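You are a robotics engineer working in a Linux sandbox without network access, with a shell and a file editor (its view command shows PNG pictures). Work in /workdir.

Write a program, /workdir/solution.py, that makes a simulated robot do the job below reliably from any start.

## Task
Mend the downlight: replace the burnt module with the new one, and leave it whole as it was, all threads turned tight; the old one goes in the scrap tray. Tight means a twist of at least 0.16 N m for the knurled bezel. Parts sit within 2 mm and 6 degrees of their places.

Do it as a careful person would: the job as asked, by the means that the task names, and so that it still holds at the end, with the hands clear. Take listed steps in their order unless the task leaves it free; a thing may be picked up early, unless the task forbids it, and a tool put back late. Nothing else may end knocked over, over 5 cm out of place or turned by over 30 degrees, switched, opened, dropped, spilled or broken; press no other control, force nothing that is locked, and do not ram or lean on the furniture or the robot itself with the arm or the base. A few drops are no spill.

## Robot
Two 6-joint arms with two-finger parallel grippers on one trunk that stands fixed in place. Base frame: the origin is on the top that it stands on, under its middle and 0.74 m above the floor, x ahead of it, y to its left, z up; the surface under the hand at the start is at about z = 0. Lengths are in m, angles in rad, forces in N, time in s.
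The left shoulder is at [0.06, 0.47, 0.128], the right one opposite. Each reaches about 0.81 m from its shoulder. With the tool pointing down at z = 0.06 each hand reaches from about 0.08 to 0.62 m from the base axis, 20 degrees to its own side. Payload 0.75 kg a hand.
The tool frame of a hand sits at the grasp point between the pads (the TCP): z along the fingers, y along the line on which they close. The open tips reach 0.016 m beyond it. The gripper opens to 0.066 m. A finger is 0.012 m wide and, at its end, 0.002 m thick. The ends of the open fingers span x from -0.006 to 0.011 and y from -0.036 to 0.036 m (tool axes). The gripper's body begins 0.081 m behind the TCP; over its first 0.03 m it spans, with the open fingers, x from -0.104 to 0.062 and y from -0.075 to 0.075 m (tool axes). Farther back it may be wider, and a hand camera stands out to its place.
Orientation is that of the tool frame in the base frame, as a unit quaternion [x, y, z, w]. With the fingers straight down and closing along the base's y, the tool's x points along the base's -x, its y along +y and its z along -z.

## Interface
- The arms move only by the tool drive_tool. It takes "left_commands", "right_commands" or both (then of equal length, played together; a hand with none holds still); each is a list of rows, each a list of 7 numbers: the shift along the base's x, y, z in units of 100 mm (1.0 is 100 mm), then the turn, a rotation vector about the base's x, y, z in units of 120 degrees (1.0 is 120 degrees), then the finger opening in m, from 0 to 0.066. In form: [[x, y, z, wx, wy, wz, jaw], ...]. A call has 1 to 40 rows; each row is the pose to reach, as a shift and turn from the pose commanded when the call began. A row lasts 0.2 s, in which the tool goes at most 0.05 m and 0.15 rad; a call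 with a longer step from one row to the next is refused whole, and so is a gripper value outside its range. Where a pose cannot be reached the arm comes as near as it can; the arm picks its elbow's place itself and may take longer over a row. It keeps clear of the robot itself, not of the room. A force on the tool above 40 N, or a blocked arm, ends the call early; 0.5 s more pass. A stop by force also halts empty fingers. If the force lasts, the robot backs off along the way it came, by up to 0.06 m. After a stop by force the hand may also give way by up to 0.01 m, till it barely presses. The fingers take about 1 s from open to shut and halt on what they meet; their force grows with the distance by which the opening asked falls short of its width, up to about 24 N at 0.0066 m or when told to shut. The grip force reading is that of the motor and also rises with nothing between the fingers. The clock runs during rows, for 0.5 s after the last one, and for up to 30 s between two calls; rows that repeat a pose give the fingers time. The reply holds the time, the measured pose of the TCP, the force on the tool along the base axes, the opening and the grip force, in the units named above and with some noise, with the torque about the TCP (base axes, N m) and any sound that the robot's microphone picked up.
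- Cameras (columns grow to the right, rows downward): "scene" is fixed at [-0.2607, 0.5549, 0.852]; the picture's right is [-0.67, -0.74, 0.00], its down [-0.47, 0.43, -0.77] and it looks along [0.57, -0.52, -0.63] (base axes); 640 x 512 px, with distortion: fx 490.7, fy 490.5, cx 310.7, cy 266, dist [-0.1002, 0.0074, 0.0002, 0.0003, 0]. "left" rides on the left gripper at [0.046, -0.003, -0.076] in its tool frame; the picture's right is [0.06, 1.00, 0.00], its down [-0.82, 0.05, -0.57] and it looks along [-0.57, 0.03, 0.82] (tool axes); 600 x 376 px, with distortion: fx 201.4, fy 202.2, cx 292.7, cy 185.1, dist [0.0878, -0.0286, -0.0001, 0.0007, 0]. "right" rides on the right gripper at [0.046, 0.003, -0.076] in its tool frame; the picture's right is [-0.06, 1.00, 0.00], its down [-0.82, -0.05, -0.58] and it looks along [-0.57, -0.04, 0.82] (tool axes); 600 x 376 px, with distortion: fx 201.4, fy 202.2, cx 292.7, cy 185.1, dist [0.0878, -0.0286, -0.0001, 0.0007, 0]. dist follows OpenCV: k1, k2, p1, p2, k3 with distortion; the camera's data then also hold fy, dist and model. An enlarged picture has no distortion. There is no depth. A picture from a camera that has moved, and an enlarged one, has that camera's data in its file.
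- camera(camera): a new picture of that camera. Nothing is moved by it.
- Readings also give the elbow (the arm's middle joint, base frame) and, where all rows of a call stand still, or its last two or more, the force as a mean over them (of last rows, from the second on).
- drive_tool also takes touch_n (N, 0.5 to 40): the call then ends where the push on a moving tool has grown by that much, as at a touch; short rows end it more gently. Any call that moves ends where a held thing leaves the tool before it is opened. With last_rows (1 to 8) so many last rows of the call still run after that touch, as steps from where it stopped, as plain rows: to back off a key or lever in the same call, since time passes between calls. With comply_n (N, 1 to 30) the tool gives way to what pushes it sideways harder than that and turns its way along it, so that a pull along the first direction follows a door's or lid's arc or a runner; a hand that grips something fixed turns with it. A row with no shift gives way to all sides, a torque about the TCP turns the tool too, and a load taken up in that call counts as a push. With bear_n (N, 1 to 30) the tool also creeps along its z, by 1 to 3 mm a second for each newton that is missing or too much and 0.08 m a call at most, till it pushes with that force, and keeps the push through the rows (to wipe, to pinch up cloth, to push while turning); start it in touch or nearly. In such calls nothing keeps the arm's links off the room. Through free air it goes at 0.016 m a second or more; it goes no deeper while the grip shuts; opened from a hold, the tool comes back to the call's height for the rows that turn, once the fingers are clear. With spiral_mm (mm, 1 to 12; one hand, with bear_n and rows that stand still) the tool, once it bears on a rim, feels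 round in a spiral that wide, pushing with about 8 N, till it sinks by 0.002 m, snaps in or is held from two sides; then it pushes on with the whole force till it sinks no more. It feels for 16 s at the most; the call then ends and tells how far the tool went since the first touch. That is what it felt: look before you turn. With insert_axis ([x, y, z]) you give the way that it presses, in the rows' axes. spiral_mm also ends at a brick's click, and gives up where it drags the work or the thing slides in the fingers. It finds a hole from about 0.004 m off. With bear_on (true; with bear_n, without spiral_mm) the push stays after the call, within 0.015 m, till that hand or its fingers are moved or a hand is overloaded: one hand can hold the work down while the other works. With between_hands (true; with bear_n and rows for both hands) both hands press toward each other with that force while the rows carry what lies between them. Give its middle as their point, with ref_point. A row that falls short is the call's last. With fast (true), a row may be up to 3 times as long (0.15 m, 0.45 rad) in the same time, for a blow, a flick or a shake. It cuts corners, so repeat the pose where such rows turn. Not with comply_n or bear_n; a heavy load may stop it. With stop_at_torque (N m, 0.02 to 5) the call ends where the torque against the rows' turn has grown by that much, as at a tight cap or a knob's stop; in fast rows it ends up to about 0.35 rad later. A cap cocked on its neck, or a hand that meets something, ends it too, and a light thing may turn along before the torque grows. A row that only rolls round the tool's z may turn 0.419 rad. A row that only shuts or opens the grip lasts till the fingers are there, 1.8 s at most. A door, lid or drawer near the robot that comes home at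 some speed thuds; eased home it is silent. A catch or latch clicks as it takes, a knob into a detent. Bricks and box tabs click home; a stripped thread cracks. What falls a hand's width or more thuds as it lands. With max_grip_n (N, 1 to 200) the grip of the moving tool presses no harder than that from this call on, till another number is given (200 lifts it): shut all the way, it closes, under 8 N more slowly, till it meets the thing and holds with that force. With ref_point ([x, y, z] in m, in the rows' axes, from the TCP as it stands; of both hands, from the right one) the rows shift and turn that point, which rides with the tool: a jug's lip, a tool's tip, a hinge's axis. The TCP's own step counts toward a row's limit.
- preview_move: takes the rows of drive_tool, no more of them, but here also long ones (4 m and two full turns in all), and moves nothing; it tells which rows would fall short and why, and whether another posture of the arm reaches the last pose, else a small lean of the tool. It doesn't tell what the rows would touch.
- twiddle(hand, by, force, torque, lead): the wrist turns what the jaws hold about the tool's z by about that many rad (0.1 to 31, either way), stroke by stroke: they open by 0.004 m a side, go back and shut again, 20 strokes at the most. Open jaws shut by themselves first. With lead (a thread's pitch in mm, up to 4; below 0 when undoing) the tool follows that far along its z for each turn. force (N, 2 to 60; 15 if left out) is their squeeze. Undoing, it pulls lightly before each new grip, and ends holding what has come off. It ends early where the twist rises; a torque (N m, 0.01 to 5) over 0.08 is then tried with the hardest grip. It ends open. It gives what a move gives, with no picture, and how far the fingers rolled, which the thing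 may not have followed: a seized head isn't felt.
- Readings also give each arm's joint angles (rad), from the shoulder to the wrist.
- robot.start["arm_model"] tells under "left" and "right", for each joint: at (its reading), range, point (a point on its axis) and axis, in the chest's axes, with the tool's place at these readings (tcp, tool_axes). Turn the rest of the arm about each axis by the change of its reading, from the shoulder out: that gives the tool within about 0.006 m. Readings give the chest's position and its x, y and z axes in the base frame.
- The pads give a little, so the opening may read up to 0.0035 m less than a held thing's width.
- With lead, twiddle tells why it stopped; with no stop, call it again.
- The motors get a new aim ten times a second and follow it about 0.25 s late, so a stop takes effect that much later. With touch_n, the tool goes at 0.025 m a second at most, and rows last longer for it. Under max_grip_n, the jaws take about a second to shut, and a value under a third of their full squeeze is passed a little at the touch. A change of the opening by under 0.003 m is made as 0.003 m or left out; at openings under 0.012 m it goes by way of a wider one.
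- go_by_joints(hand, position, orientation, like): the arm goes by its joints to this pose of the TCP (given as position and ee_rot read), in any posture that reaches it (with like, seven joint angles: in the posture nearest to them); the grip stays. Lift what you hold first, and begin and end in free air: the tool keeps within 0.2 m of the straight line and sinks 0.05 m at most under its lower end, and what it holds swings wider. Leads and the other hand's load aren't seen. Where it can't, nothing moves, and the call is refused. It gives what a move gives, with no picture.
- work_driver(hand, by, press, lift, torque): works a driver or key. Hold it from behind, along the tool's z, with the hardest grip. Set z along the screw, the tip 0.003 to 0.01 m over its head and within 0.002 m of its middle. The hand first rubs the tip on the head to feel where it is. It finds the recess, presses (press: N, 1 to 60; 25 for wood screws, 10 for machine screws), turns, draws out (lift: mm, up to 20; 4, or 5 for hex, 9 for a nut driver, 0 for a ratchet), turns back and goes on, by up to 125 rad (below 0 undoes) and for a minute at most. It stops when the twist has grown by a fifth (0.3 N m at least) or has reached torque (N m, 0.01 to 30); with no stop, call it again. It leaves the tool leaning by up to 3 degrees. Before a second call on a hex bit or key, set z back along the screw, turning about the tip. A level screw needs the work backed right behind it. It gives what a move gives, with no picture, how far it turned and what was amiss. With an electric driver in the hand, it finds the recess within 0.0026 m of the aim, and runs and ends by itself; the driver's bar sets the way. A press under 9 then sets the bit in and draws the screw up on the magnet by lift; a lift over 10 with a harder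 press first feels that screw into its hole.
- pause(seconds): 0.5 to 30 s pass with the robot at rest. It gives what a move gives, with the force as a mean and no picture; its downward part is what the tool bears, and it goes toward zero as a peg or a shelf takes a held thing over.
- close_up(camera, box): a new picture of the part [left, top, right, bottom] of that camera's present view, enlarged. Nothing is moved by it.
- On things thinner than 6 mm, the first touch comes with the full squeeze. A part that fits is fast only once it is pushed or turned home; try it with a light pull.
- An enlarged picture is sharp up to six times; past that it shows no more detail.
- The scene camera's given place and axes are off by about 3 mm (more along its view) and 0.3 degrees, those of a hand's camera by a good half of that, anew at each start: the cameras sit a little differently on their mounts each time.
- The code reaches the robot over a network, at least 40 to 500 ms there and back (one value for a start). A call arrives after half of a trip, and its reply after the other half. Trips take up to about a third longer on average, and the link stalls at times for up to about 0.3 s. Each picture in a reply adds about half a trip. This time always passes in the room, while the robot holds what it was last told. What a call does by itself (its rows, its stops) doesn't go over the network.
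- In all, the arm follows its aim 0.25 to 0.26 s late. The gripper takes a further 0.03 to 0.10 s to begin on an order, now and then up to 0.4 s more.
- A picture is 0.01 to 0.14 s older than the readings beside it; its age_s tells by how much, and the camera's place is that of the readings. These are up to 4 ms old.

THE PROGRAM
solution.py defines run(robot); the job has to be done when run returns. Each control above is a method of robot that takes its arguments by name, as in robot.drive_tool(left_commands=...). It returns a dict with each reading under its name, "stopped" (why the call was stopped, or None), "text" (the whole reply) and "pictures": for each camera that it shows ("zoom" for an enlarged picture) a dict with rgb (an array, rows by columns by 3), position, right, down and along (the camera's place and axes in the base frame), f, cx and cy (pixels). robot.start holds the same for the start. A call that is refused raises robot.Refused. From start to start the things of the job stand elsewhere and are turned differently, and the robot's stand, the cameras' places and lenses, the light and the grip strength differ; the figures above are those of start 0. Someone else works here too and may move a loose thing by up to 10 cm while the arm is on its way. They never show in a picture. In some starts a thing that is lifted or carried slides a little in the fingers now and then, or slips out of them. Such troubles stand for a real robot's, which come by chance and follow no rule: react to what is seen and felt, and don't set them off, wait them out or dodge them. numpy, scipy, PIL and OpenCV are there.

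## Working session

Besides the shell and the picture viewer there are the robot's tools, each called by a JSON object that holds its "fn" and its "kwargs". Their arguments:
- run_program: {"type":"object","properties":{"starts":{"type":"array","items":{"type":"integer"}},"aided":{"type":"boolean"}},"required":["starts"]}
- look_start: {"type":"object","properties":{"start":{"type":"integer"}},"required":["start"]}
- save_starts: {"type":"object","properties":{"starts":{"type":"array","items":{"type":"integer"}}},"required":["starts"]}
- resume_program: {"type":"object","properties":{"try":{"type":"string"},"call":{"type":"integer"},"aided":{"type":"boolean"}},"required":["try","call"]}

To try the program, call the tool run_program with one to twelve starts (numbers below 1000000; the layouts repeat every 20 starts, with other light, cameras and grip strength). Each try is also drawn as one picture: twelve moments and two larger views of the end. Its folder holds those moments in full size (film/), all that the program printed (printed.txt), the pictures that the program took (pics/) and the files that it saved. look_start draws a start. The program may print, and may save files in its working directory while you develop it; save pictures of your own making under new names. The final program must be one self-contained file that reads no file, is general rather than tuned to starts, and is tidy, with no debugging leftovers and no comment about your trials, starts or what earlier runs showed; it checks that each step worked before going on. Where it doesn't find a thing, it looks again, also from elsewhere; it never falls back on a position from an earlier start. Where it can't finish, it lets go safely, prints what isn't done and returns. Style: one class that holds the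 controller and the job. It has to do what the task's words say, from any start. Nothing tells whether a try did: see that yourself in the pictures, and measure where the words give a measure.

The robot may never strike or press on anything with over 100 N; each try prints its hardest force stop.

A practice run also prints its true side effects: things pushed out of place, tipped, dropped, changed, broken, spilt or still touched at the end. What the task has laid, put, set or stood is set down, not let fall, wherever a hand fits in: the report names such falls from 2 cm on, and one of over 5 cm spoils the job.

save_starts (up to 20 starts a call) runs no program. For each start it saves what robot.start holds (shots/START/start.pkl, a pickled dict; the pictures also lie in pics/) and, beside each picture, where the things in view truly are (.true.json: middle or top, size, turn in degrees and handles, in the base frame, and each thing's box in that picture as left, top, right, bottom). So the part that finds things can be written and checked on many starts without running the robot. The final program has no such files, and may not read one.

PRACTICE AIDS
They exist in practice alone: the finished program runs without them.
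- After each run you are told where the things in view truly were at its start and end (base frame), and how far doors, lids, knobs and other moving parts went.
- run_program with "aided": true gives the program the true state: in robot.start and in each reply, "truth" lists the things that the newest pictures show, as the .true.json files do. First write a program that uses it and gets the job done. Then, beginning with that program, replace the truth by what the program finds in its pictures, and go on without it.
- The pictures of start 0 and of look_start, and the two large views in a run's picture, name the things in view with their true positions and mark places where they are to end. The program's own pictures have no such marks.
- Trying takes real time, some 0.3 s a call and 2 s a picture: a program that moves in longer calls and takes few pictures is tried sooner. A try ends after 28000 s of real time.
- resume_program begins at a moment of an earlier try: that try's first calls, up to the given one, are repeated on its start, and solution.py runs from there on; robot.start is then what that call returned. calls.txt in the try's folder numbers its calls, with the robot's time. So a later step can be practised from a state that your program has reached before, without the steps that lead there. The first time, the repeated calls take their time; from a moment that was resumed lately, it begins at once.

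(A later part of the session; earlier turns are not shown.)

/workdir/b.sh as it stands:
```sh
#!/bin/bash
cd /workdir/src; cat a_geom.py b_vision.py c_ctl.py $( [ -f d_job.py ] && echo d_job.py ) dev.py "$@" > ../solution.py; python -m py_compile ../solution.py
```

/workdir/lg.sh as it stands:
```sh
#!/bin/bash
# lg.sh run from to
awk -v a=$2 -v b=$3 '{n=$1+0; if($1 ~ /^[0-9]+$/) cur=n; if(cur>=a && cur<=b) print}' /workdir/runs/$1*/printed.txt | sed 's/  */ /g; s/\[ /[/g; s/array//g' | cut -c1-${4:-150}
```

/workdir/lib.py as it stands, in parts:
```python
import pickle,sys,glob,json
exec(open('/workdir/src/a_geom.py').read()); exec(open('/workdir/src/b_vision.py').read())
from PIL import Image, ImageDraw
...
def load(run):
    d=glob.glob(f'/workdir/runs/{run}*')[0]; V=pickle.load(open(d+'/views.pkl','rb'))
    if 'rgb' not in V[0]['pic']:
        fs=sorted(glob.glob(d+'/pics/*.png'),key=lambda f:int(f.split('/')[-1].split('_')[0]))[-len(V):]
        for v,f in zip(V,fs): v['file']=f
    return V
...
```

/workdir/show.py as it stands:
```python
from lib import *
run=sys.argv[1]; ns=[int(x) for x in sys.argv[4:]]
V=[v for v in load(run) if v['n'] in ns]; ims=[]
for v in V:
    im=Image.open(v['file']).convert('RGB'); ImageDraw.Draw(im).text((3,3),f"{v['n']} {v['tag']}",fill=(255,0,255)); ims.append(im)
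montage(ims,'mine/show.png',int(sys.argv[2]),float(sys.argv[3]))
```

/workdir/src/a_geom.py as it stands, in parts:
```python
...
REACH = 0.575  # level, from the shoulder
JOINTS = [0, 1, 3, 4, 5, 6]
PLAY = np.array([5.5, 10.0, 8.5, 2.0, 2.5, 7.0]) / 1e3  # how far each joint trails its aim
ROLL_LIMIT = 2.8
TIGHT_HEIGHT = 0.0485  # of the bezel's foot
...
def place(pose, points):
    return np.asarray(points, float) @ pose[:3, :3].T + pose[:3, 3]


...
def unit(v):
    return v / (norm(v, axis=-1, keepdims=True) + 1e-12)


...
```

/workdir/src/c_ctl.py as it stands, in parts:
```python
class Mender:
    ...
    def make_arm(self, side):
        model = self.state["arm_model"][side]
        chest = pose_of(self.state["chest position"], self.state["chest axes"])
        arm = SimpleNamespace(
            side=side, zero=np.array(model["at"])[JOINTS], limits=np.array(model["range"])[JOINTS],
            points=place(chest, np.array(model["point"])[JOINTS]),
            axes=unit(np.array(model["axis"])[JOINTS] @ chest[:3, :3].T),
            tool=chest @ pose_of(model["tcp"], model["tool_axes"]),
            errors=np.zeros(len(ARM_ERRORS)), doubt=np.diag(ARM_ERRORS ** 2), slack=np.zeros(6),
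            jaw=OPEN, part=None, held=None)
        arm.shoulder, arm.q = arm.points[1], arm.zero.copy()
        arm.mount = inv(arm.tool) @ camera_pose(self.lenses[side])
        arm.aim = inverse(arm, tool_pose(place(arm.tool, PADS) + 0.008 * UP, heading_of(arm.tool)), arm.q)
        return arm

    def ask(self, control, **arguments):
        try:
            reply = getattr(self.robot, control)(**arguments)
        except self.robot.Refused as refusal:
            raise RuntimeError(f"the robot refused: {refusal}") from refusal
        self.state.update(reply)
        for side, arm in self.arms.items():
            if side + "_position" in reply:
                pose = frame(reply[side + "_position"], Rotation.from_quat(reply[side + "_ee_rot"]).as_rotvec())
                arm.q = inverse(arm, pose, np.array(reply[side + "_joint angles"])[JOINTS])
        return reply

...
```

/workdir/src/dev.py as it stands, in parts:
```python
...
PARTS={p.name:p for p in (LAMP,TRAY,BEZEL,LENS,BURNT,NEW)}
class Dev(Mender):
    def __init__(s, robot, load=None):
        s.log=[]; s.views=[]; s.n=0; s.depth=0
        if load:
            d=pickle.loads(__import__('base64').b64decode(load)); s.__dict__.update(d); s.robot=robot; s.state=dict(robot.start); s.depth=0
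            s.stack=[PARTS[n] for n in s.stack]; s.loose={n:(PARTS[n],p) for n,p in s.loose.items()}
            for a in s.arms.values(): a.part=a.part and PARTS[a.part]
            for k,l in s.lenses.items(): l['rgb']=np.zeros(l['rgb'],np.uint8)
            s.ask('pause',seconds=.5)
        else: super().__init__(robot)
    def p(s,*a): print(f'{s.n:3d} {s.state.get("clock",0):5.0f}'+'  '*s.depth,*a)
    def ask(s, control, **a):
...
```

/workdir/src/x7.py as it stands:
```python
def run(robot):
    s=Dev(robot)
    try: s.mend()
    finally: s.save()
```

```bash
cd /workdir; ./lg.sh 026_start30 0 26 190; ./lg.sh 026_start31 0 24 190
```

```text
 0 0 SURVEY
 0 0 FIND lamp
 1 0 spy lamp ('scene', 'left', 'right') (([322., 42.]), 0)
 2 0 REST right
 3 7 travel err [-10.3 -1.3 0.1] r [-62.4 -512.6 260.1] tilt [-0.5 2.5] q6 -0.05 F [1.5, 0.2, 1.6] M [0.01, 0.05, -0.01] w 0.0659
 3 7 FIND scrap tray
 4 7 spy scrap tray ('scene', 'left', 'right') (([313.33, 329.33]), 0)
 4 7 FIND new module
 5 7 spy new module ('scene', 'left', 'right') (([258.81, -65.72]), 0)
 5 7 MARK s1 call 5
 5 7 CALIBRATE
 6 15 travel err [-2.8 -0.2 -1.2] l [-13.3 17. 168.8] tilt [5.5 -9.3] q6 0.00 F [-2.2, 3.3, -1.2] M [0.08, 0.0, -0.01] w 0.0659
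 7 15 correct True share 0.94 n 253 [-10. -2.53 3.57 20.23 -10.46 -48.68]
 8 17 travel err [0.8 3.1 -3. ] l [0.7 3.1 122. ] tilt [8.6 -14.1] q6 -0.04 F [2.1, -3.9, 0.4] M [0.0, 0.02, 0.07] w 0.0659
 9 17 correct True share 0.97 n 226 [-0.21 -0.9 -0.15 0.45 0.83 1.15]
 10 22 travel err [-1. -1.9 1.6] l [-69.8 14.7 141.5] tilt [21.4 -4.9] q6 1.15 F [0.9, -2.7, -0.3] M [0.0, 0.01, -0.03] w 0.0659
 11 22 correct True share 0.96 n 298 [-1.08 1.57 0.79 0.31 1.77 0.2 ]
 13 29 travel err [-42.7 -26. 1. ] l [-23.3 44.4 140.5] tilt [8.1 -13.9] q6 3.05 F [1.4, -3.9, 0.2] M [0.03, -0.06, -0.09] w 0.0659
 14 29 correct True share 0.93 n 293 [0.48 0.77 0.18 -0.51 0.05 0.38]
 15 31 travel err [-25.8 49.2 14.7] l [-24.3 46.4 140.2] tilt [7.3 -13.6] q6 3.05 F [-0.5, 0.8, -1.3] M [0.0, -0.08, -0.1] w 0.0659
 16 31 correct True share 0.88 n 265 [0.04 0.01 -0.02 -0.36 0.15 0.04]
 17 35 travel err [-11.1 42.6 -13.4] l [-15.4 38. 113.4] tilt [-20.5 -22.3] q6 1.48 F [-2.6, 1.9, -0.7] M [0.01, -0.03, 0.05] w 0.0659
 18 35 correct True share 0.84 n 220 [1.08 1.35 -3.04 2.48 -1.04 -2.66]
 19 40 travel err [-33.7 17.8 0.7] l [-39.2 20.9 127.5] tilt [-26.2 14.9] q6 0.37 F [-4.0, 5.4, 0.1] M [0.0, -0.03, 0.04] w 0.0659
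 20 40 correct True share 0.96 n 307 [-0.68 -0.56 -0.42 1.05 0.82 -0.31]
 20 40 MARK s2 call 20
 20 40 UNSCREW
 20 40 CLASP left 0.0485 2.8
 21 43 travel err [-9.5 3.8 31.9] l [-13. 6.9 148.3] tilt [-16.7 14.8] q6 0.20 F [-4.5, 6.0, -1.8] M [-0.06, 0.0, 0.05] w 0.0659
 22 45 travel err [-29.6 -17.8 30. ] l [-28.2 -14.4 146.1] tilt [7. 16.4] q6 -0.30 F [2.4, -7.0, 0.7] M [0.0, 0.01, 0.03] w 0.0659
Trying to unscrew the bezel: the robot refused: row 1 steps farther than a row can; nothing moved.
 22 45 RECOVER
 23 48 UNSCREW
 23 48 CLASP left 0.0485 2.8
 24 50 travel err [-15.4 40.7 19. ] l [-17. 38.8 134.7] tilt [-7.8 -8.9] q6 -0.34 F [2.9, -3.5, -0.4] M [0.07, -0.03, 0.04] w 0.0659
 25 52 travel err [-16.9 -30.8 12.7] l [-18. -33.3 128.5] tilt [-5.4 -11.9] q6 -0.17 F [-2.3, 2.9, -1.0] M [0.04, 0.02, -0.04] w 0.0659
Trying to unscrew the bezel: the robot refused: row 1 steps farther than a row can; nothing moved.
 25 52 RECOVER
 26 54 UNSCREW
 26 54 CLASP left 0.0485 2.8
 0 0 SURVEY
 0 0 FIND lamp
 1 0 spy lamp ('scene', 'left', 'right') (([316., 0.]), 0)
 2 0 REST right
 3 6 travel err [-2. 0.1 4.6] r [-47.9 -469.8 264.6] tilt [0.5 0.2] q6 -0.01 F [1.7, 0.9, 2.0] M [0.02, -0.01, -0.03] w 0.0659
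 3 6 FIND scrap tray
 4 6 spy scrap tray ('scene', 'left', 'right') (([308., 288.]), 0)
 4 6 FIND new module
 5 6 spy new module ('scene', 'left', 'right') (([140.21, -64.44]), 0)
 5 6 MARK s1 call 5
 5 6 CALIBRATE
 6 13 travel err [-0.4 1.5 -1.6] l [-10. 19.2 168.4] tilt [5. -9.6] q6 -0.00 F [0.7, -0.1, 0.8] M [0.03, 0.01, 0.04] w 0.0659
 7 13 correct True share 0.99 n 265 [-4.61 1.73 6.52 -60.1 10.81 10.11]
 8 15 travel err [0.6 -0.5 -4.3] l [0.6 -0.4 120.7] tilt [8. -14.4] q6 -0.03 F [1.7, -4.8, 0.0] M [0.04, 0.0, 0.03] w 0.0659
 9 15 correct True share 0.96 n 214 [-0.41 -0.58 -1.33 -0.01 1.13 1.38]
 10 18 travel err [-0.8 -1.4 0. ] l [-68.6 18.6 140. ] tilt [21.4 -6.1] q6 1.14 F [1.6, -3.5, 0.1] M [-0.06, 0.03, -0.04] w 0.0659
 11 18 correct True share 0.95 n 292 [0.98 2.27 -0.54 0.24 2.35 1.92]
 13 24 travel err [-44.4 -21.2 1.4] l [-21.5 48.2 140.9] tilt [7.3 -13.8] q6 3.06 F [0.8, -0.6, -0.7] M [-0.06, -0.08, -0.03] w 0.0659
 14 24 correct True share 0.86 n 255 [-0.47 -0.24 -0.26 -0.28 0.53 -0.35]
 15 25 travel err [-23.2 53.1 15.6] l [-21.9 50.2 141. ] tilt [6.6 -13.9] q6 3.06 F [-1.0, 1.4, -0.7] M [0.01, -0.03, -0.05] w 0.0659
 16 25 correct True share 0.86 n 244 [0.03 0. -0.01 -0.03 -0.15 0.16]
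 17 29 travel err [-30.4 71.2 -27.9] l [-34.8 67.5 98.6] tilt [-20.7 -17.8] q6 1.49 F [-1.9, 2.3, 0.2] M [0.04, -0.03, 0.01] w 0.0659
 18 29 correct True share 0.72 n 190 [0.11 0.16 -0.14 0.08 -0.15 0.28]
 19 34 travel err [-74.2 77.8 -26.7] l [-79.4 80.3 99.8] tilt [-24.9 12.1] q6 0.35 F [-1.6, 3.2, 0.1] M [0.0, 0.01, 0.06] w 0.0659
 20 34 correct True share 0.98 n 251 [0.23 0.18 -0.06 0.32 0.38 0.26]
 20 34 MARK s2 call 20
 20 34 UNSCREW
 20 34 CLASP left 0.0485 2.8
 21 36 travel err [-47.2 59.3 -0.1] l [-48.4 60.3 115.5] tilt [-6. 4.8] q6 0.11 F [2.2, -4.4, 0.1] M [0.06, 0.05, 0.03] w 0.0659
 22 37 travel err [-54.5 94.2 -27.5] l [-54.9 94.6 88. ] tilt [-1.7 2.1] q6 0.02 F [1.5, -3.4, -0.2] M [0.0, 0.04, 0.06] w 0.0659
Trying to unscrew the bezel: the robot refused: row 1 steps farther than a row can; nothing moved.
 22 37 RECOVER
 23 39 LET_GO left
 23 39 CREEP left 0.008
 24 40 . 8.0 l [-36.9 67.3 107.8] tilt [-1.4 1.4] q6 0.02 F [-1.9, 3.1, -0.3] M [-0.04, 0.02, -0.02] w 0.0659
```

```bash
cd /workdir; python - <<'E'
import pickle,numpy as np
np.set_printoptions(precision=3,suppress=True,linewidth=170)
L=pickle.load(open('runs/026_start30/log.pkl','rb'))
for i,(c,a,r) in enumerate(L[:24]):
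    if c=='drive_tool':
        k=list(a)[0]; print(i+1,k,len(a[k]),np.array(a[k][-1]),np.array(r['left_joint angles']),np.array(r['left_position']),np.array(r['left_elbow']))
E
```

```text
3 right_commands 18 [-0.887 -4.197  0.179  0.019 -0.001 -0.003  0.066] [0.389 0.075 0.    1.41  0.    1.679 0.387] [0.408 0.327 0.248] [0.136 0.439 0.423]
6 left_commands 10 [-0.974 -2.708 -0.668 -0.054 -0.097 -0.491  0.066] [1.026 0.284 0.    1.363 0.    1.306 0.002] [0.307 0.061 0.181] [0.133 0.349 0.399]
8 left_commands 2 [ 0.11   0.01  -0.394 -0.032 -0.036 -0.016  0.066] [ 1.019  0.278  0.     1.541 -0.017  1.042 -0.04 ] [0.317 0.058 0.135] [0.133 0.351 0.4  ]
10 left_commands 14 [-0.752  0.106  0.175 -0.041 -0.034  0.382  0.066] [ 1.295  0.182  0.     1.639 -0.393  1.166  1.152] [0.247 0.068 0.155] [0.091 0.361 0.412]
12 left_commands 40 [ 0.903  0.548 -0.08   0.045 -0.026 -0.808  0.066] [ 1.023  0.113  0.     1.707 -0.023  1.045  3.051] [0.292 0.098 0.153] [0.108 0.39  0.419]
13 left_commands 1 [ 0.021  0.014 -0.001  0.     0.025  0.048  0.066] [ 1.018  0.113  0.     1.709 -0.012  1.045  3.051] [0.292 0.099 0.153] [0.109 0.391 0.419]
15 left_commands 14 [ 0.258 -0.407 -0.14   0.179  0.243  0.459  0.066] [1.009 0.113 0.    1.709 0.    1.058 3.051] [0.292 0.102 0.152] [0.109 0.391 0.419]
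17 left_commands 13 [ 0.119 -0.066 -0.338 -0.127  0.034 -0.558  0.066] [0.761 0.323 0.    1.585 0.567 1.281 1.482] [0.304 0.096 0.123] [0.17  0.365 0.394]
19 left_commands 19 [-0.238 -0.276  0.136 -0.048 -0.014 -0.741  0.066] [0.967 0.792 0.    0.744 0.253 2.11  0.368] [0.285 0.068 0.137] [0.205 0.26  0.296]
21 left_commands 9 [ 0.594 -0.458  0.654 -0.064 -0.182 -0.284  0.066] [0.993 0.88  0.    0.459 0.112 2.199 0.197] [0.309 0.055 0.159] [0.207 0.244 0.273]
22 left_commands 6 [-0.177 -0.181  0.092 -0.012 -0.125 -0.295  0.066] [ 1.182  0.698  0.     0.784 -0.253  1.89  -0.3  ] [0.29  0.034 0.158] [0.15  0.249 0.32 ]
24 left_commands 6 [ 0.119  0.579 -0.198 -0.214  0.124  0.102  0.066] [ 0.916  0.304  0.     1.454  0.19   1.358 -0.34 ] [0.303 0.093 0.144] [0.149 0.354 0.397]
```

```bash
cd /workdir; python - <<'E'
import pickle,numpy as np
np.set_printoptions(precision=3,suppress=True,linewidth=170)
S=pickle.load(open('shots/0/start.pkl','rb'))
for s in('left','right'):
    m=S['arm_model'][s]
    for k in m: print(s,k,np.array(m[k]).tolist())
E
grep -n "limits" src/*.py
./lg.sh 026_start23 255 300 170 | grep -v ' \. '
```

```text
left at [0.00489, -0.02758, 0.0, 1.33273, -0.00175, 1.8572, 0.00349]
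left range [[-3.05433, 3.05433], [-1.81514, 1.22173], [0.0, 0.0], [0.03491, 3.10669], [-3.05433, 3.05433], [-1.8326, 2.19911], [-3.05433, 3.05433]]
left point [[0.06, 0.47, -0.048], [0.06, 0.47, 0.0], [0.06, 0.47, 0.0], [0.1113, 0.4697, 0.3016], [0.3042, 0.4688, 0.3541], [0.4007, 0.4683, 0.3803], [0.3986, 0.4685, 0.2756]]
left axis [[0.0, 0.0, -1.0], [0.005, 1.0, 0.0], [0.0, 0.0, 0.0], [0.005, 1.0, 0.0], [-0.9649, 0.0048, -0.2625], [0.0045, 1.0, 0.0016], [0.0207, -0.0017, 0.9998]]
left slides [False, False, False, False, False, False, False]
left tcp [0.3967, 0.4687, 0.1806]
left tool_axes [[-0.9998, 0.0002, 0.0199], [0.0002, 1.0, 0.0017], [-0.0199, 0.0017, -0.9998]]
right at [0.85382, -0.05096, 0.0, 1.33396, 0.00105, 1.87885, 0.8498]
right range [[-3.05433, 3.05433], [-1.81514, 1.22173], [0.0, 0.0], [0.03491, 3.10669], [-3.05433, 3.05433], [-1.8326, 2.19911], [-3.05433, 3.05433]]
right point [[0.06, -0.47, -0.048], [0.06, -0.47, 0.0], [0.06, -0.47, 0.0], [0.089, -0.4367, 0.3027], [0.215, -0.2921, 0.3595], [0.2781, -0.2199, 0.3878], [0.2766, -0.2214, 0.2831]]
right axis [[0.0, 0.0, 1.0], [-0.7538, 0.6571, 0.0], [0.0, 0.0, 0.0], [-0.7538, 0.6571, 0.0], [0.6301, 0.7228, 0.2839], [-0.754, 0.6569, 0.001], [-0.0139, -0.0146, -0.9998]]
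right slides [False, False, False, False, False, False, False]
right tcp [0.2753, -0.2228, 0.1881]
right tool_axes [[-0.9999, -0.0034, 0.0132], [-0.0036, 0.9999, -0.0145], [-0.0131, -0.0145, -0.9998]]
src/b_vision.py:65:    """A level circle; side limits it by the cosine of the angle towards the eye."""
src/c_ctl.py:22:            side=side, zero=np.array(model["at"])[JOINTS], limits=np.array(model["range"])[JOINTS],
src/d_job.py:47:        limits = [apart(spots, middle) - 0.13, middle[0] - 0.02 - spots[:, 0], apart(spots, np.zeros(3)) - 0.17]
src/d_job.py:48:        limits += [apart(spots, pose[:3, 3]) - thing.radius - 0.07 for thing, pose in self.loose.values()]
src/d_job.py:50:            limits += [REACH - 0.02 - apart(spots, user.shoulder), apart(spots, user.shoulder) - 0.24]
src/d_job.py:53:        return spots[(cost - 30 * np.minimum(0, limits).sum(0)).argmin()]
255 286 LET_GO right
256 287 grip r [3.3 0.2 67.9] tilt [5.4 14.8] q6 -0.36 F [-2.4, -2.9, -0.4] M [-0.04, 0.07, -0.01] w 0.0547
256 287 CREEP right 0.008
260 291 travel err [-0.5 -0.1 1.4] r [5.2 1.5 102.3] tilt [5.6 14.7] q6 -0.34 F [-0.8, 0.0, -1.2] M [0.07, -0.03, 0.02] w 0.0547
261 291 inspect new module share 0.84 n 213 at [0.32 -0.07 60.38] tilt [0.11 -0.02] yaw 90.0 d [0.32 -0.07 0.38]
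261 291 MARK s7 call 261
261 291 BRING lens with its reflector lamp
261 291 REST left
261 291 TAKE_FROM_BENCH right lens with its reflector
261 291 APPROACH right lens with its reflector
262 293 travel err [1.3 -1.2 2.4] r [-149.8 -133.8 74.4] tilt [5. 13.9] q6 -0.10 F [1.1, 1.5, -0.3] M [0.06, 0.0, 0.03] w 0.0617
263 293 inspect lens with its reflector share 0.88 n 278 at [-150.24 -132.28 -0.27] tilt [-0.04 -0.09] yaw 103.0 d [0.9 0.41 -0.27]
263 293 correct True share 0.88 n 278 [-0.01 0.01 -0.09 0.01 -0.01 0.01]
263 293 GRASP right lens with its reflector 1.223873788785916
264 294 travel err [-1.4 -1.3 -0.8] r [-151.7 -133.7 37.2] tilt [4.5 13.1] q6 -0.09 F [0.2, 0.5, 1.8] M [-0.07, -0.04, 0.01] w 0.0617
264 294 CREEP right 0.007
268 297 SETTLE right 0.001
269 299 grip r [-151.6 -131.4 10.3] tilt [4.7 13.3] q6 -0.08 F [-0.7, -2.1, 8.0] M [-0.02, 0.16, 0.04] w 0.0441
270 299 inspect lens with its reflector share 0.73 n 230 at [-151.87 -131.18 -0.51] tilt [0.08 -0.42] yaw 101.9 d [-1.62 1.09 -0.51]
271 300 travel err [-0.4 -0.9 1.9] r [-151.1 -131.6 32.4] tilt [0. -0.4] q6 -0.08 F [-0.9, -0.5, -2.2] M [0.06, 0.01, -0.01] w 0.0445
271 300 SEAT right
272 301 travel err [-0.5 -0.9 -1. ] r [-151.6 -132.5 47.8] tilt [0. -0.4] q6 -0.08 F [1.3, -0.1, -2.7] M [0.01, 0.02, 0.02] w 0.0441
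273 304 travel err [0.2 -1.1 -4.3] r [1.4 -0.9 100.2] tilt [0.3 0.7] q6 -0.09 F [-1.8, -3.4, -0.6] M [0.0, 0.01, 0.04] w 0.0441
274 304 inspect lens with its reflector share 0.66 n 209 at [0.64 -0.36 89.11] tilt [0.36 0.11] yaw 92.7 d [0.53 1.06 -0.08]
274 304 CREEP right 
278 307 SETTLE right 0.0006
278 307 CREEP right 0.003
282 310 LET_GO right
283 311 grip r [1.6 -0. 79.7] tilt [7.4 11.2] q6 -0.08 F [0.3, -0.2, 1.1] M [-0.03, 0.02, 0.03] w 0.0591
283 311 CREEP right 0.008
288 315 travel err [0.5 0.4 0. ] r [1.9 0.1 119.2] tilt [7.5 11.4] q6 -0.08 F [-0.1, 0.0, -0.8] M [0.03, 0.0, -0.04] w 0.0591
289 315 inspect lens with its reflector share 0.96 n 303 at [0.42 0.29 71.46] tilt [-0.02 -0.03] yaw 90.0 d [0.42 0.29 0.46]
289 315 MARK s8 call 289
289 315 BRING bezel lamp
289 315 REST left
289 315 TAKE_FROM_BENCH right bezel
289 315 APPROACH right bezel
290 317 travel err [-1.2 -2.9 3.9] r [-134.1 -36.4 77.4] tilt [4.2 14.2] q6 -0.09 F [0.1, 2.3, 0.7] M [-0.01, 0.01, -0.02] w 0.0659
291 317 inspect bezel None
291 317 FIND bezel 
293 317 spy bezel ('right', 'scene') None
293 317 REST right
294 319 travel err [-0.4 0.4 -2.3] r [-133.8 -36.1 136.1] tilt [4.3 13.8] q6 -0.09 F [0.4, 0.1, -1.7] M [0.02, -0.01, 0.06] w 0.0659
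295 322 travel err [1.2 0.3 2.3] r [-40.8 -413.8 262.3] tilt [0.4 -0.1] q6 -0.04 F [-2.1, -0.5, -2.4] M [0.05, -0.03, 0.04] w 0.0659
295 322 REST left
296 322 spy bezel ['scene'] None
297 326 travel err [-5.5 -2. -2.6] l [-47.5 354.2 237.4] tilt [-11.5 0.9] q6 0.62 F [-1.2, 1.4, -0.9] M [0.04, 0.01, -0.02] w 0.0553
298 326 spy bezel ['left'] None
298 326 REST left
299 329 travel err [-0.3 1.2 2.1] l [-42.1 527.1 262.1] tilt [0.8 -0.2] q6 -0.02 F [1.9, -0.1, 1.6] M [0.0, 0.05, 0.03] w 0.0553
299 329 REST right
300 329 spy bezel ['scene'] None
```

```bash
cd /workdir; ./lg.sh 026_start25 130 175 170 | grep -v ' \. '
```

```text
130 170 travel err [-0.5 -1.1 0.7] r [-126.8 45.3 72. ] tilt [4. 12.6] q6 0.04 F [-0.5, 0.3, -1.8] M [0.06, 0.01, -0.02] w 0.066
131 172 travel err [2.2 -2.6 -2. ] r [2.2 -2.7 95. ] tilt [8.2 11.2] q6 0.02 F [-1.1, -2.1, 0.0] M [-0.02, 0.0, -0.02] w 0.066
132 172 inspect burnt module share 0.97 n 215 at [-0.21 -0.2 60.11] tilt [0.01 0.01] yaw 90.0 d [-0.21 -0.2 0.11]
132 172 GRASP right burnt module 0.9615137583191823
133 173 travel err [-3.1 0.9 1. ] r [-3.3 0.7 88.1] tilt [8. 11.8] q6 0.02 F [0.1, 0.4, 1.6] M [-0.09, -0.02, 0.04] w 0.066
133 173 CREEP right 0.007
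136 176 SETTLE right 0.001
139 179 grip r [0.6 1.2 68.9] tilt [7.6 11.5] q6 0.01 F [-0.8, -1.8, 0.3] M [-0.08, -0.01, -0.05] w 0.0396
139 179 CREEP right 
144 182 SET_DOWN right [250. 20. 0.]
145 183 travel err [-1.4 0. 1. ] r [-0.8 0.9 92.8] tilt [0. 0.7] q6 0.02 F [0.5, 0.6, -2.6] M [0.06, -0.02, -0.02] w 0.0396
146 186 >> ['stopped in row 8 (right hand): the held thing left the tool; the commanded pose is now the measured one']
Trying to scrap the burnt module: stopped in row 8 (right hand): the held thing left the tool; the commanded pose is now the measured one.
146 186 RECOVER
147 187 LET_GO right
148 189 grip r [-63.4 117.2 37.7] tilt [4.7 13.4] q6 0.01 F [0.5, 0.8, 0.5] M [-0.02, -0.02, -0.05] w 0.0552
148 189 CREEP right 0.008
151 191 travel err [-0.4 -1. -0.6] r [-63.5 117.5 68.6] tilt [4.4 12.8] q6 0.01 F [0.4, -0.3, -2.4] M [0.05, 0.02, -0.02] w 0.0552
151 191 BRING burnt module tray
151 191 REST left
151 191 TAKE_FROM_LAMP right burnt module
152 193 travel err [2.7 -1.1 2.5] r [2.7 -1.1 99.5] tilt [8.4 11.9] q6 0.03 F [3.8, 2.8, 0.0] M [-0.04, 0.07, -0.02] w 0.066
153 193 inspect burnt module None
154 195 travel err [-0.8 -0.3 1.6] r [-0.8 -0.2 98.7] tilt [1.4 14.3] q6 -0.62 F [-1.5, -2.5, 0.7] M [-0.02, -0.05, -0.09] w 0.066
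155 195 inspect burnt module None
Trying to scrap the burnt module: the burnt module is not on the lamp.
155 195 RECOVER
156 197 BRING burnt module tray
156 197 FIND burnt module
159 197 spy burnt module ('scene', 'left', 'right') None
159 197 REST right
160 199 travel err [-1. -1.8 -0.2] r [-0.2 -1.6 138.2] tilt [1.4 13.9] q6 -0.60 F [-0.2, -0.1, -1.7] M [0.01, -0.01, 0.07] w 0.066
161 203 travel err [-4.4 -1.8 4.3] r [-50.9 -369.5 264.3] tilt [1.3 0. ] q6 0.02 F [0.2, -1.0, -0.5] M [0.02, -0.07, 0.02] w 0.066
161 203 REST left
162 203 spy burnt module ['scene'] None
163 207 travel err [0. -3.4 -2.8] l [-46.9 399.1 237.3] tilt [-11.8 0.7] q6 0.62 F [-1.3, 2.5, -1.8] M [-0.01, -0.05, -0.01] w 0.066
164 207 spy burnt module ['left'] None
164 207 REST left
165 210 travel err [-0.4 1.1 1.6] l [-47. 573.4 261.6] tilt [0.9 0.2] q6 -0.00 F [1.5, -0.3, 2.2] M [-0.03, 0.04, 0.04] w 0.066
165 210 REST right
166 210 spy burnt module ['scene'] None
167 214 travel err [-1. 3.1 -5.8] r [-47.9 -194.7 234.2] tilt [-12.1 -0.7] q6 0.64 F [-1.4, -1.1, -1.9] M [-0.01, -0.03, 0.02] w 0.066
168 214 spy burnt module ['right'] None
168 214 REST right
169 217 travel err [-2.2 -2.5 2.7] r [-48.9 -370.3 262.7] tilt [0.4 -0.2] q6 0.02 F [2.6, 0.2, 0.5] M [-0.01, 0.06, -0.01] w 0.066
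169 217 REST left
170 217 spy burnt module ['scene'] None
171 222 travel err [-2.5 -2.2 -5.9] l [-49.4 220.3 234.2] tilt [-12. 0.7] q6 0.99 F [-2.4, 3.3, -3.1] M [-0.01, -0.05, -0.03] w 0.066
172 222 spy burnt module ['left'] None
172 222 REST left
173 226 travel err [-2.1 2.6 4.9] l [-48.7 574.9 264.9] tilt [1.1 0.1] q6 -0.02 F [2.3, -0.7, 1.4] M [-0.05, -0.01, 0.01] w 0.066
173 226 REST right
174 226 spy burnt module ['scene'] None
175 231 travel err [-3.5 5.3 -8.6] r [-50.3 -12.5 231.4] tilt [-11.7 -0.6] q6 1.01 F [-2.1, -3.9, -1.2] M [0.02, -0.05, 0.03] w 0.066
```

```bash
cd /workdir; python show.py 026_start25 3 0.8 157 158 159 162 164 168; cp mine/show.png mine/s25.png; python show.py 026_start23 3 0.8 291 292 293 296 298 302; cp mine/show.png mine/s23.png
```

```text
(no output)
```

View /workdir/mine/s25.png

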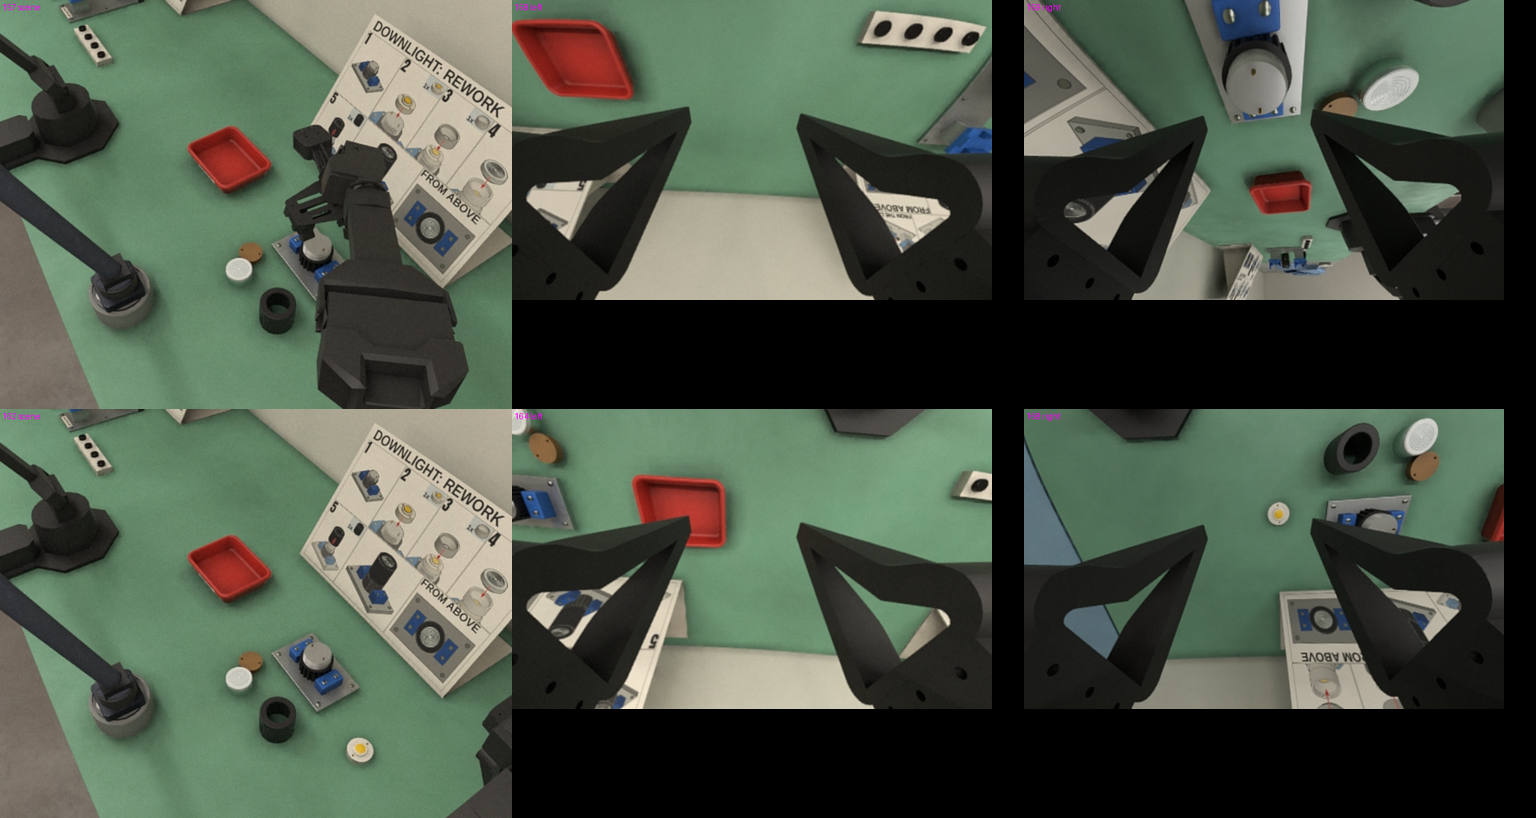

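View /workdir/mine/s23.png

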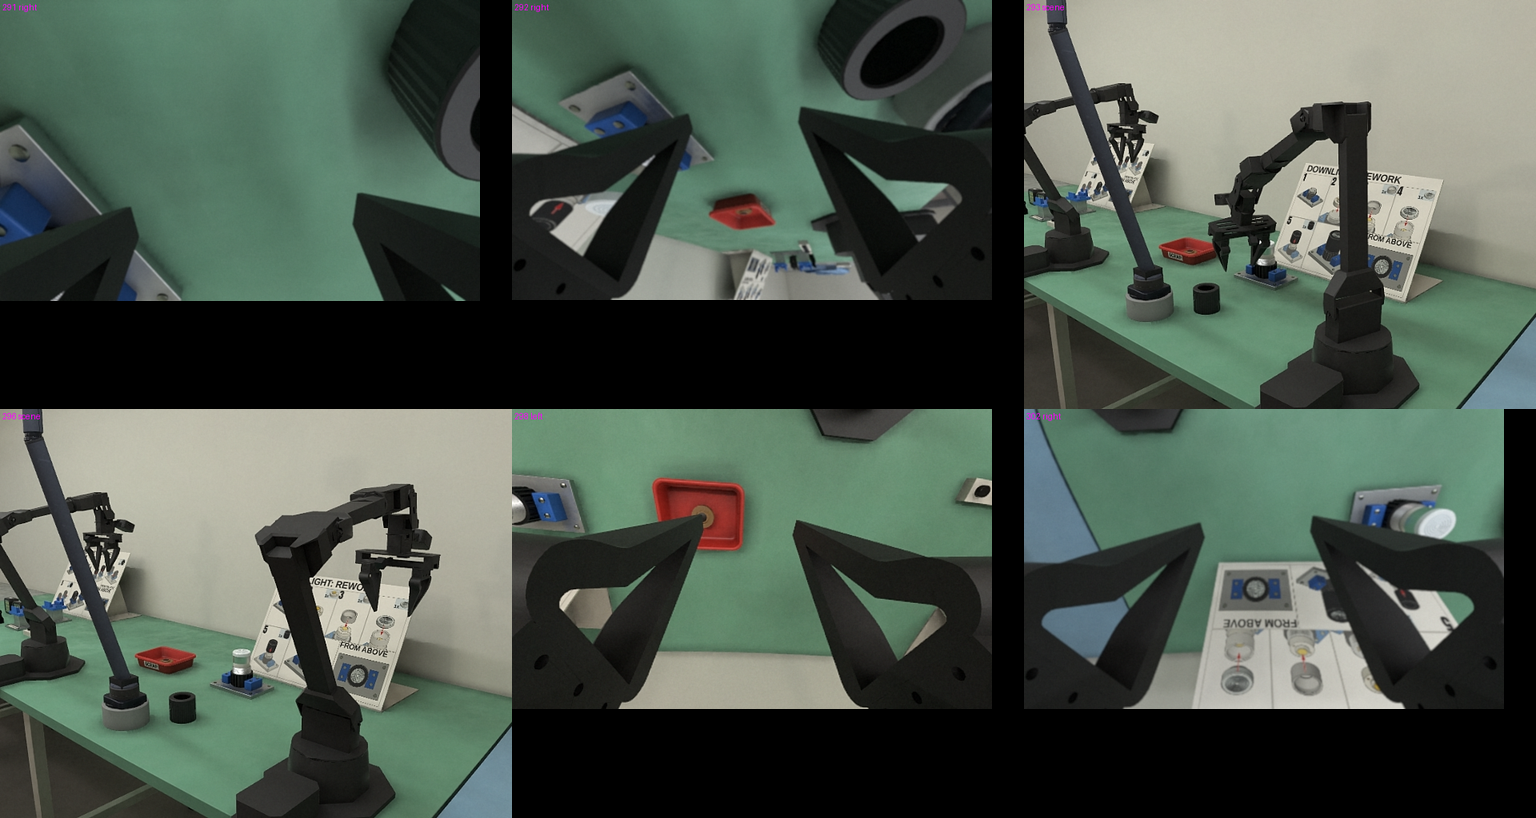

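```bash
cd /workdir; python - <<'E'
p='src/c_ctl.py'; s=open(p).read()
a=s.index('        arm = SimpleNamespace(\n'); b=s.index('            tool=chest @')
s=s[:a]+'''        signs = MIRROR if side == "left" else np.ones(6)
        arm = SimpleNamespace(
            side=side, signs=signs, zero=np.array(model["at"])[JOINTS] * signs,
            points=place(chest, np.array(model["point"])[JOINTS]),
            axes=unit(np.array(model["axis"])[JOINTS] @ chest[:3, :3].T) * signs[:, None],
'''+s[b:]
s=s.replace('np.array(reply[side + "_joint angles"])[JOINTS])','np.array(reply[side + "_joint angles"])[JOINTS] * arm.signs)')
open(p,'w').write(s)
p='src/a_geom.py'; s=open(p).read()
s=s.replace('JOINTS = [0, 1, 3, 4, 5, 6]\n','JOINTS = [0, 1, 3, 4, 5, 6]\nMIRROR = np.array([-1.0, 1, 1, -1, 1, -1])  # makes the left joints count like the right ones\n')
open(p,'w').write(s)
p='src/dev.py'; s=open(p).read()
s=s.replace('''    def p(s,*a): print(f'{s.n:3d} {s.state.get("clock",0):5.0f}'+'  '*s.depth,*a)''','''    def p(s,*a): print(f'{s.n:3d} {s.state.get("clock",0):5.0f}'+'  '*s.depth,*a,file=LOG,flush=True)''')
s=s.replace('class Dev(Mender):','''LOG=open('log.txt','w'); _print=print
def print(*a,**k):
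    _print(*a,**k)
    if 'file' not in k: _print(*a,file=LOG,flush=True)
class Dev(Mender):''')
open(p,'w').write(s)
E
sed -i 's/printed.txt/log.txt/' lg.sh; for d in runs/02[56]_*; do cp $d/printed.txt $d/log.txt; done; ./b.sh x7.py
```

```text
(no output)
```

{"fn": "run_program", "kwargs": {"starts": [30,31,32,33,34,35,36,37,38,39,40,41]}}

```text
start 30: the program ran to its end; ended at 526 s after 374 calls; force stops 0; side effects: none; picture: runs/027_start30/film.png
truly, at the start (base frame, m): new module middle [0.252, -0.057, 0.008], turned 109.0 degrees; frosted lens middle [0.317, 0.05, 0.091], turned -90.0 degrees; knurled bezel middle [0.317, 0.05, 0.074], turned -90.0 degrees; scrap tray top [0.307, 0.335, 0.004], turned -87.0 degrees; leaflet middle [0.491, -0.053, 0.133], turned -92.0 degrees; scrap tray middle [0.307, 0.335, 0.018], turned -87.0 degrees
truly, at the end (base frame, m): new module middle [0.317, 0.05, 0.068], turned 90.0 degrees; round reflector middle [0.186, 0.016, 0.009], turned -105.0 degrees; frosted lens middle [0.375, 0.022, 0.012], turned -133.0 degrees; knurled bezel middle [0.203, 0.117, 0.026], turned 93.0 degrees; burnt module middle [0.306, 0.335, 0.012], turned -61.0 degrees; scrap tray top [0.307, 0.335, 0.004], turned -87.0 degrees; scrap tray middle [0.307, 0.335, 0.018], turned -87.0 degrees
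Trying to put back the reflector and the lens: the lens with its reflector does not sit right.
Trying to put back the reflector and the lens: the lens with its reflector does not sit right.
Trying to put back the reflector and the lens: the lens with its reflector does not sit right.
Trying to put back the reflector and the lens: the lens with its reflector does not sit right.
Trying to put back the reflector and the lens: the lens with its reflector does not sit right.
Trying to put back the reflector and the lens: the lens with its reflector is not on the lamp.
Not done: put back the reflector and the lens; put back the bezel; tighten the bezel.

start 31: the program ran to its end; ended at 374 s after 319 calls; force stops 0; side effects: none; picture: runs/027_start31/film.png
truly, at the start (base frame, m): new module middle [0.138, -0.063, 0.008], turned 101.0 degrees; frosted lens middle [0.317, 0.0, 0.091], turned -90.0 degrees; knurled bezel middle [0.317, 0.0, 0.074], turned -90.0 degrees; scrap tray top [0.307, 0.285, 0.004], turned -87.0 degrees; scrap tray middle [0.307, 0.285, 0.018], turned -87.0 degrees; leaflet middle [0.517, -0.141, 0.133], turned -84.0 degrees
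truly, at the end (base frame, m): new module middle [0.317, 0.0, 0.068], turned 90.0 degrees; round reflector middle [0.316, 0.0, 0.08], turned -88.0 degrees; frosted lens middle [0.316, 0.0, 0.091], turned -89.0 degrees; knurled bezel middle [0.317, 0.0, 0.075], turned 114.0 degrees; burnt module middle [0.305, 0.288, 0.012], turned -66.0 degrees; scrap tray top [0.307, 0.285, 0.004], turned -87.0 degrees; scrap tray middle [0.307, 0.285, 0.018], turned -87.0 degrees
The bezel is down and holds a twist of over 0.24 N m.
The downlight is mended.

start 32: the program ran to its end; ended at 436 s after 327 calls; force stops 0; side effects: none; picture: runs/027_start32/film.png
truly, at the start (base frame, m): new module middle [0.142, -0.062, 0.008], turned -130.0 degrees; frosted lens middle [0.367, 0.0, 0.091], turned -90.0 degrees; knurled bezel middle [0.367, 0.0, 0.074], turned -90.0 degrees; scrap tray top [0.357, 0.285, 0.004], turned -87.0 degrees; scrap tray middle [0.357, 0.285, 0.018], turned -87.0 degrees; leaflet middle [0.618, 0.061, 0.133], turned -93.0 degrees
truly, at the end (base frame, m): frosted lens middle [0.367, 0.0, 0.091], turned -90.0 degrees; knurled bezel middle [0.367, 0.0, 0.075], turned 53.0 degrees; burnt module middle [0.357, 0.286, 0.012], turned -64.0 degrees; scrap tray top [0.357, 0.285, 0.004], turned -87.0 degrees; scrap tray middle [0.357, 0.285, 0.018], turned -87.0 degrees
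The bezel is down and holds a twist of over 0.27 N m.
The downlight is mended.

start 33: the program ran to its end; ended at 472 s after 412 calls; force stops 0; side effects: none; picture: runs/027_start33/film.png
truly, at the start (base frame, m): new module middle [0.404, -0.097, 0.008], turned -46.0 degrees; frosted lens middle [0.367, 0.0, 0.091], turned -90.0 degrees; knurled bezel middle [0.367, 0.0, 0.074], turned -90.0 degrees; scrap tray top [0.357, 0.285, 0.004], turned -87.0 degrees; scrap tray middle [0.357, 0.285, 0.018], turned -87.0 degrees; leaflet middle [0.594, 0.043, 0.133], turned -99.0 degrees
truly, at the end (base frame, m): round reflector middle [0.367, -0.001, 0.08], turned -92.0 degrees; frosted lens middle [0.367, -0.001, 0.091], turned -92.0 degrees; knurled bezel middle [0.367, 0.0, 0.075], turned 119.0 degrees; burnt module middle [0.357, 0.285, 0.012], turned -66.0 degrees; scrap tray top [0.357, 0.285, 0.004], turned -87.0 degrees; scrap tray middle [0.357, 0.285, 0.018], turned -87.0 degrees
Trying to put back the reflector and the lens: the hand does not get to its place.
The bezel is down and holds a twist of over 0.24 N m.
The downlight is mended.

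start 34: the program ran to its end; ended at 439 s after 359 calls; force stops 0; side effects: none; picture: runs/027_start34/film.png
truly, at the start (base frame, m): new module middle [0.271, 0.043, 0.008], turned 126.0 degrees; frosted lens middle [0.367, 0.0, 0.091], turned -90.0 degrees; knurled bezel middle [0.367, 0.0, 0.074], turned -90.0 degrees; scrap tray top [0.357, 0.285, 0.004], turned -87.0 degrees; scrap tray middle [0.357, 0.285, 0.018], turned -87.0 degrees; leaflet middle [0.602, -0.004, 0.133], turned -97.0 degrees
truly, at the end (base frame, m): new module middle [0.367, 0.0, 0.068], turned 90.0 degrees; round reflector middle [0.367, 0.0, 0.08], turned -90.0 degrees; frosted lens middle [0.367, 0.0, 0.091], turned -89.0 degrees; knurled bezel middle [0.367, 0.0, 0.075], turned 116.0 degrees; burnt module middle [0.357, 0.284, 0.012], turned -65.0 degrees; scrap tray top [0.357, 0.285, 0.004], turned -87.0 degrees; scrap tray middle [0.357, 0.285, 0.018], turned -87.0 degrees
The bezel is down and holds a twist of over 0.25 N m.
The downlight is mended.

start 35: the program ran to its end; ended at 446 s after 370 calls; force stops 0; side effects: none; picture: runs/027_start35/film.png
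truly, at the start (base frame, m): new module middle [0.2, -0.187, 0.008], turned 24.0 degrees; frosted lens middle [0.317, 0.0, 0.091], turned -90.0 degrees; knurled bezel middle [0.317, 0.0, 0.074], turned -90.0 degrees; scrap tray top [0.307, 0.285, 0.004], turned -87.0 degrees; scrap tray middle [0.307, 0.285, 0.018], turned -87.0 degrees; leaflet middle [0.56, -0.106, 0.133], turned -85.0 degrees
truly, at the end (base frame, m): round reflector middle [0.317, -0.001, 0.08], turned -90.0 degrees; frosted lens middle [0.317, -0.001, 0.091], turned -90.0 degrees; knurled bezel middle [0.317, 0.0, 0.075], turned 115.0 degrees; burnt module middle [0.304, 0.286, 0.012], turned -66.0 degrees; scrap tray top [0.307, 0.285, 0.004], turned -87.0 degrees; scrap tray middle [0.307, 0.285, 0.018], turned -87.0 degrees
The bezel is down and holds a twist of over 0.26 N m.
The downlight is mended.

start 36: the program ran to its end; ended at 461 s after 403 calls; force stops 0; side effects: none; picture: runs/027_start36/film.png
truly, at the start (base frame, m): new module middle [0.449, 0.077, 0.008], turned -47.0 degrees; frosted lens middle [0.367, 0.0, 0.091], turned -90.0 degrees; knurled bezel middle [0.367, 0.0, 0.074], turned -90.0 degrees; scrap tray top [0.357, 0.285, 0.004], turned -87.0 degrees; scrap tray middle [0.357, 0.285, 0.018], turned -87.0 degrees; leaflet middle [0.608, -0.119, 0.133], turned -88.0 degrees
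truly, at the end (base frame, m): frosted lens middle [0.368, 0.0, 0.091], turned -90.0 degrees; knurled bezel middle [0.367, 0.0, 0.074], turned 116.0 degrees; burnt module middle [0.355, 0.286, 0.012], turned -65.0 degrees; scrap tray top [0.357, 0.285, 0.004], turned -87.0 degrees; scrap tray middle [0.357, 0.285, 0.018], turned -87.0 degrees
The bezel is down and holds a twist of over 0.31 N m.
The downlight is mended.

start 37: the program ran to its end; ended at 557 s after 355 calls; force stops 0; side effects: none; picture: runs/027_start37/film.png
truly, at the start (base frame, m): new module middle [0.359, -0.132, 0.008], turned 4.0 degrees; frosted lens middle [0.367, 0.05, 0.091], turned -90.0 degrees; knurled bezel middle [0.367, 0.05, 0.074], turned -90.0 degrees; scrap tray top [0.357, 0.335, 0.004], turned -87.0 degrees; leaflet middle [0.561, 0.05, 0.133], turned -93.0 degrees; scrap tray middle [0.357, 0.335, 0.018], turned -87.0 degrees
truly, at the end (base frame, m): round reflector middle [0.368, 0.049, 0.08], turned -88.0 degrees; frosted lens middle [0.368, 0.049, 0.09], turned -88.0 degrees; knurled bezel middle [0.367, 0.05, 0.075], turned 116.0 degrees; burnt module middle [0.356, 0.335, 0.012], turned -60.0 degrees; scrap tray top [0.357, 0.335, 0.004], turned -87.0 degrees; scrap tray middle [0.357, 0.335, 0.018], turned -87.0 degrees
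The bezel is down and holds a twist of over 0.25 N m.
The downlight is mended.

start 38: the program ran to its end; ended at 447 s after 350 calls; force stops 0; side effects: none; picture: runs/027_start38/film.png
truly, at the start (base frame, m): new module middle [0.369, -0.221, 0.008], turned 58.0 degrees; frosted lens middle [0.367, -0.05, 0.091], turned -90.0 degrees; knurled bezel middle [0.367, -0.05, 0.074], turned -90.0 degrees; scrap tray top [0.357, 0.235, 0.004], turned -87.0 degrees; leaflet middle [0.539, -0.083, 0.133], turned -86.0 degrees; scrap tray middle [0.357, 0.235, 0.018], turned -87.0 degrees
truly, at the end (base frame, m): round reflector middle [0.367, -0.049, 0.08], turned -91.0 degrees; frosted lens middle [0.367, -0.049, 0.091], turned -90.0 degrees; knurled bezel middle [0.367, -0.05, 0.075], turned 115.0 degrees; burnt module middle [0.358, 0.234, 0.012], turned -50.0 degrees; scrap tray middle [0.357, 0.235, 0.018], turned -87.0 degrees; screw holder middle [0.267, 0.81, 0.008], turned -90.0 degrees
The bezel is down and holds a twist of over 0.24 N m.
The downlight is mended.

start 39: the program ran to its end; ended at 554 s after 371 calls; force stops 0; side effects: none; picture: runs/027_start39/film.png
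truly, at the start (base frame, m): new module middle [0.154, -0.211, 0.008], turned 3.0 degrees; frosted lens middle [0.367, -0.05, 0.091], turned -90.0 degrees; knurled bezel middle [0.367, -0.05, 0.074], turned -90.0 degrees; scrap tray top [0.357, 0.235, 0.004], turned -87.0 degrees; scrap tray middle [0.357, 0.235, 0.018], turned -87.0 degrees; leaflet middle [0.583, -0.107, 0.133], turned -86.0 degrees
truly, at the end (base frame, m): round reflector middle [0.368, -0.051, 0.08], turned -89.0 degrees; frosted lens middle [0.368, -0.051, 0.091], turned -89.0 degrees; knurled bezel middle [0.367, -0.05, 0.074], turned 112.0 degrees; burnt module middle [0.356, 0.234, 0.012], turned -50.0 degrees; scrap tray top [0.357, 0.235, 0.004], turned -87.0 degrees; scrap tray middle [0.357, 0.235, 0.018], turned -87.0 degrees
The bezel is down and holds a twist of over 0.25 N m.
The downlight is mended.

start 40: the program ran to its end; ended at 562 s after 423 calls; force stops 0; side effects: none; picture: runs/027_start40/film.png
truly, at the start (base frame, m): new module middle [0.236, -0.304, 0.008], turned 68.0 degrees; frosted lens middle [0.367, -0.15, 0.091], turned -90.0 degrees; knurled bezel middle [0.367, -0.15, 0.074], turned -90.0 degrees; scrap tray top [0.357, 0.135, 0.004], turned -87.0 degrees; leaflet middle [0.551, -0.249, 0.133], turned -87.0 degrees; screw holder middle [0.267, 0.71, 0.008], turned -90.0 degrees; scrap tray middle [0.357, 0.135, 0.018], turned -87.0 degrees
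truly, at the end (base frame, m): new module middle [0.367, -0.15, 0.068], turned 90.0 degrees; round reflector middle [0.367, -0.149, 0.08], turned -92.0 degrees; frosted lens middle [0.368, -0.149, 0.091], turned -92.0 degrees; knurled bezel middle [0.26, -0.076, 0.026], turned 124.0 degrees; burnt module middle [0.358, 0.135, 0.012], turned -37.0 degrees; scrap tray top [0.357, 0.135, 0.004], turned -87.0 degrees; leaflet middle [0.551, -0.249, 0.133], turned -87.0 degrees; scrap tray middle [0.357, 0.135, 0.018], turned -87.0 degrees
Trying to fit the new module: the fingers missed the new module.
Trying to put back the reflector and the lens: the lens with its reflector does not sit right.
Trying to put back the reflector and the lens: the lens with its reflector does not sit right.
Trying to put back the reflector and the lens: the lens with its reflector does not sit right.
Trying to put back the reflector and the lens: the lens with its reflector does not sit right.
Trying to put back the reflector and the lens: the lens with its reflector does not sit right.
Trying to put back the reflector and the lens: the lens with its reflector does not sit right.
Not done: put back the reflector and the lens; put back the bezel; tighten the bezel.

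start 41: the program ran to its end; ended at 432 s after 372 calls; force stops 0; side effects: none; picture: runs/027_start41/film.png
truly, at the start (base frame, m): new module middle [0.266, -0.196, 0.008], turned -11.0 degrees; frosted lens middle [0.367, -0.15, 0.091], turned -90.0 degrees; knurled bezel middle [0.367, -0.15, 0.074], turned -90.0 degrees; scrap tray top [0.357, 0.135, 0.004], turned -87.0 degrees; leaflet middle [0.559, -0.037, 0.133], turned -87.0 degrees; screw holder middle [0.267, 0.71, 0.008], turned -90.0 degrees; scrap tray middle [0.357, 0.135, 0.018], turned -87.0 degrees
truly, at the end (base frame, m): frosted lens middle [0.366, -0.149, 0.091], turned -88.0 degrees; knurled bezel middle [0.367, -0.15, 0.075], turned 120.0 degrees; burnt module middle [0.36, 0.132, 0.012], turned -45.0 degrees; scrap tray top [0.357, 0.135, 0.004], turned -87.0 degrees; scrap tray middle [0.357, 0.135, 0.018], turned -87.0 degrees
The bezel is down and holds a twist of over 0.25 N m.
The downlight is mended.
```

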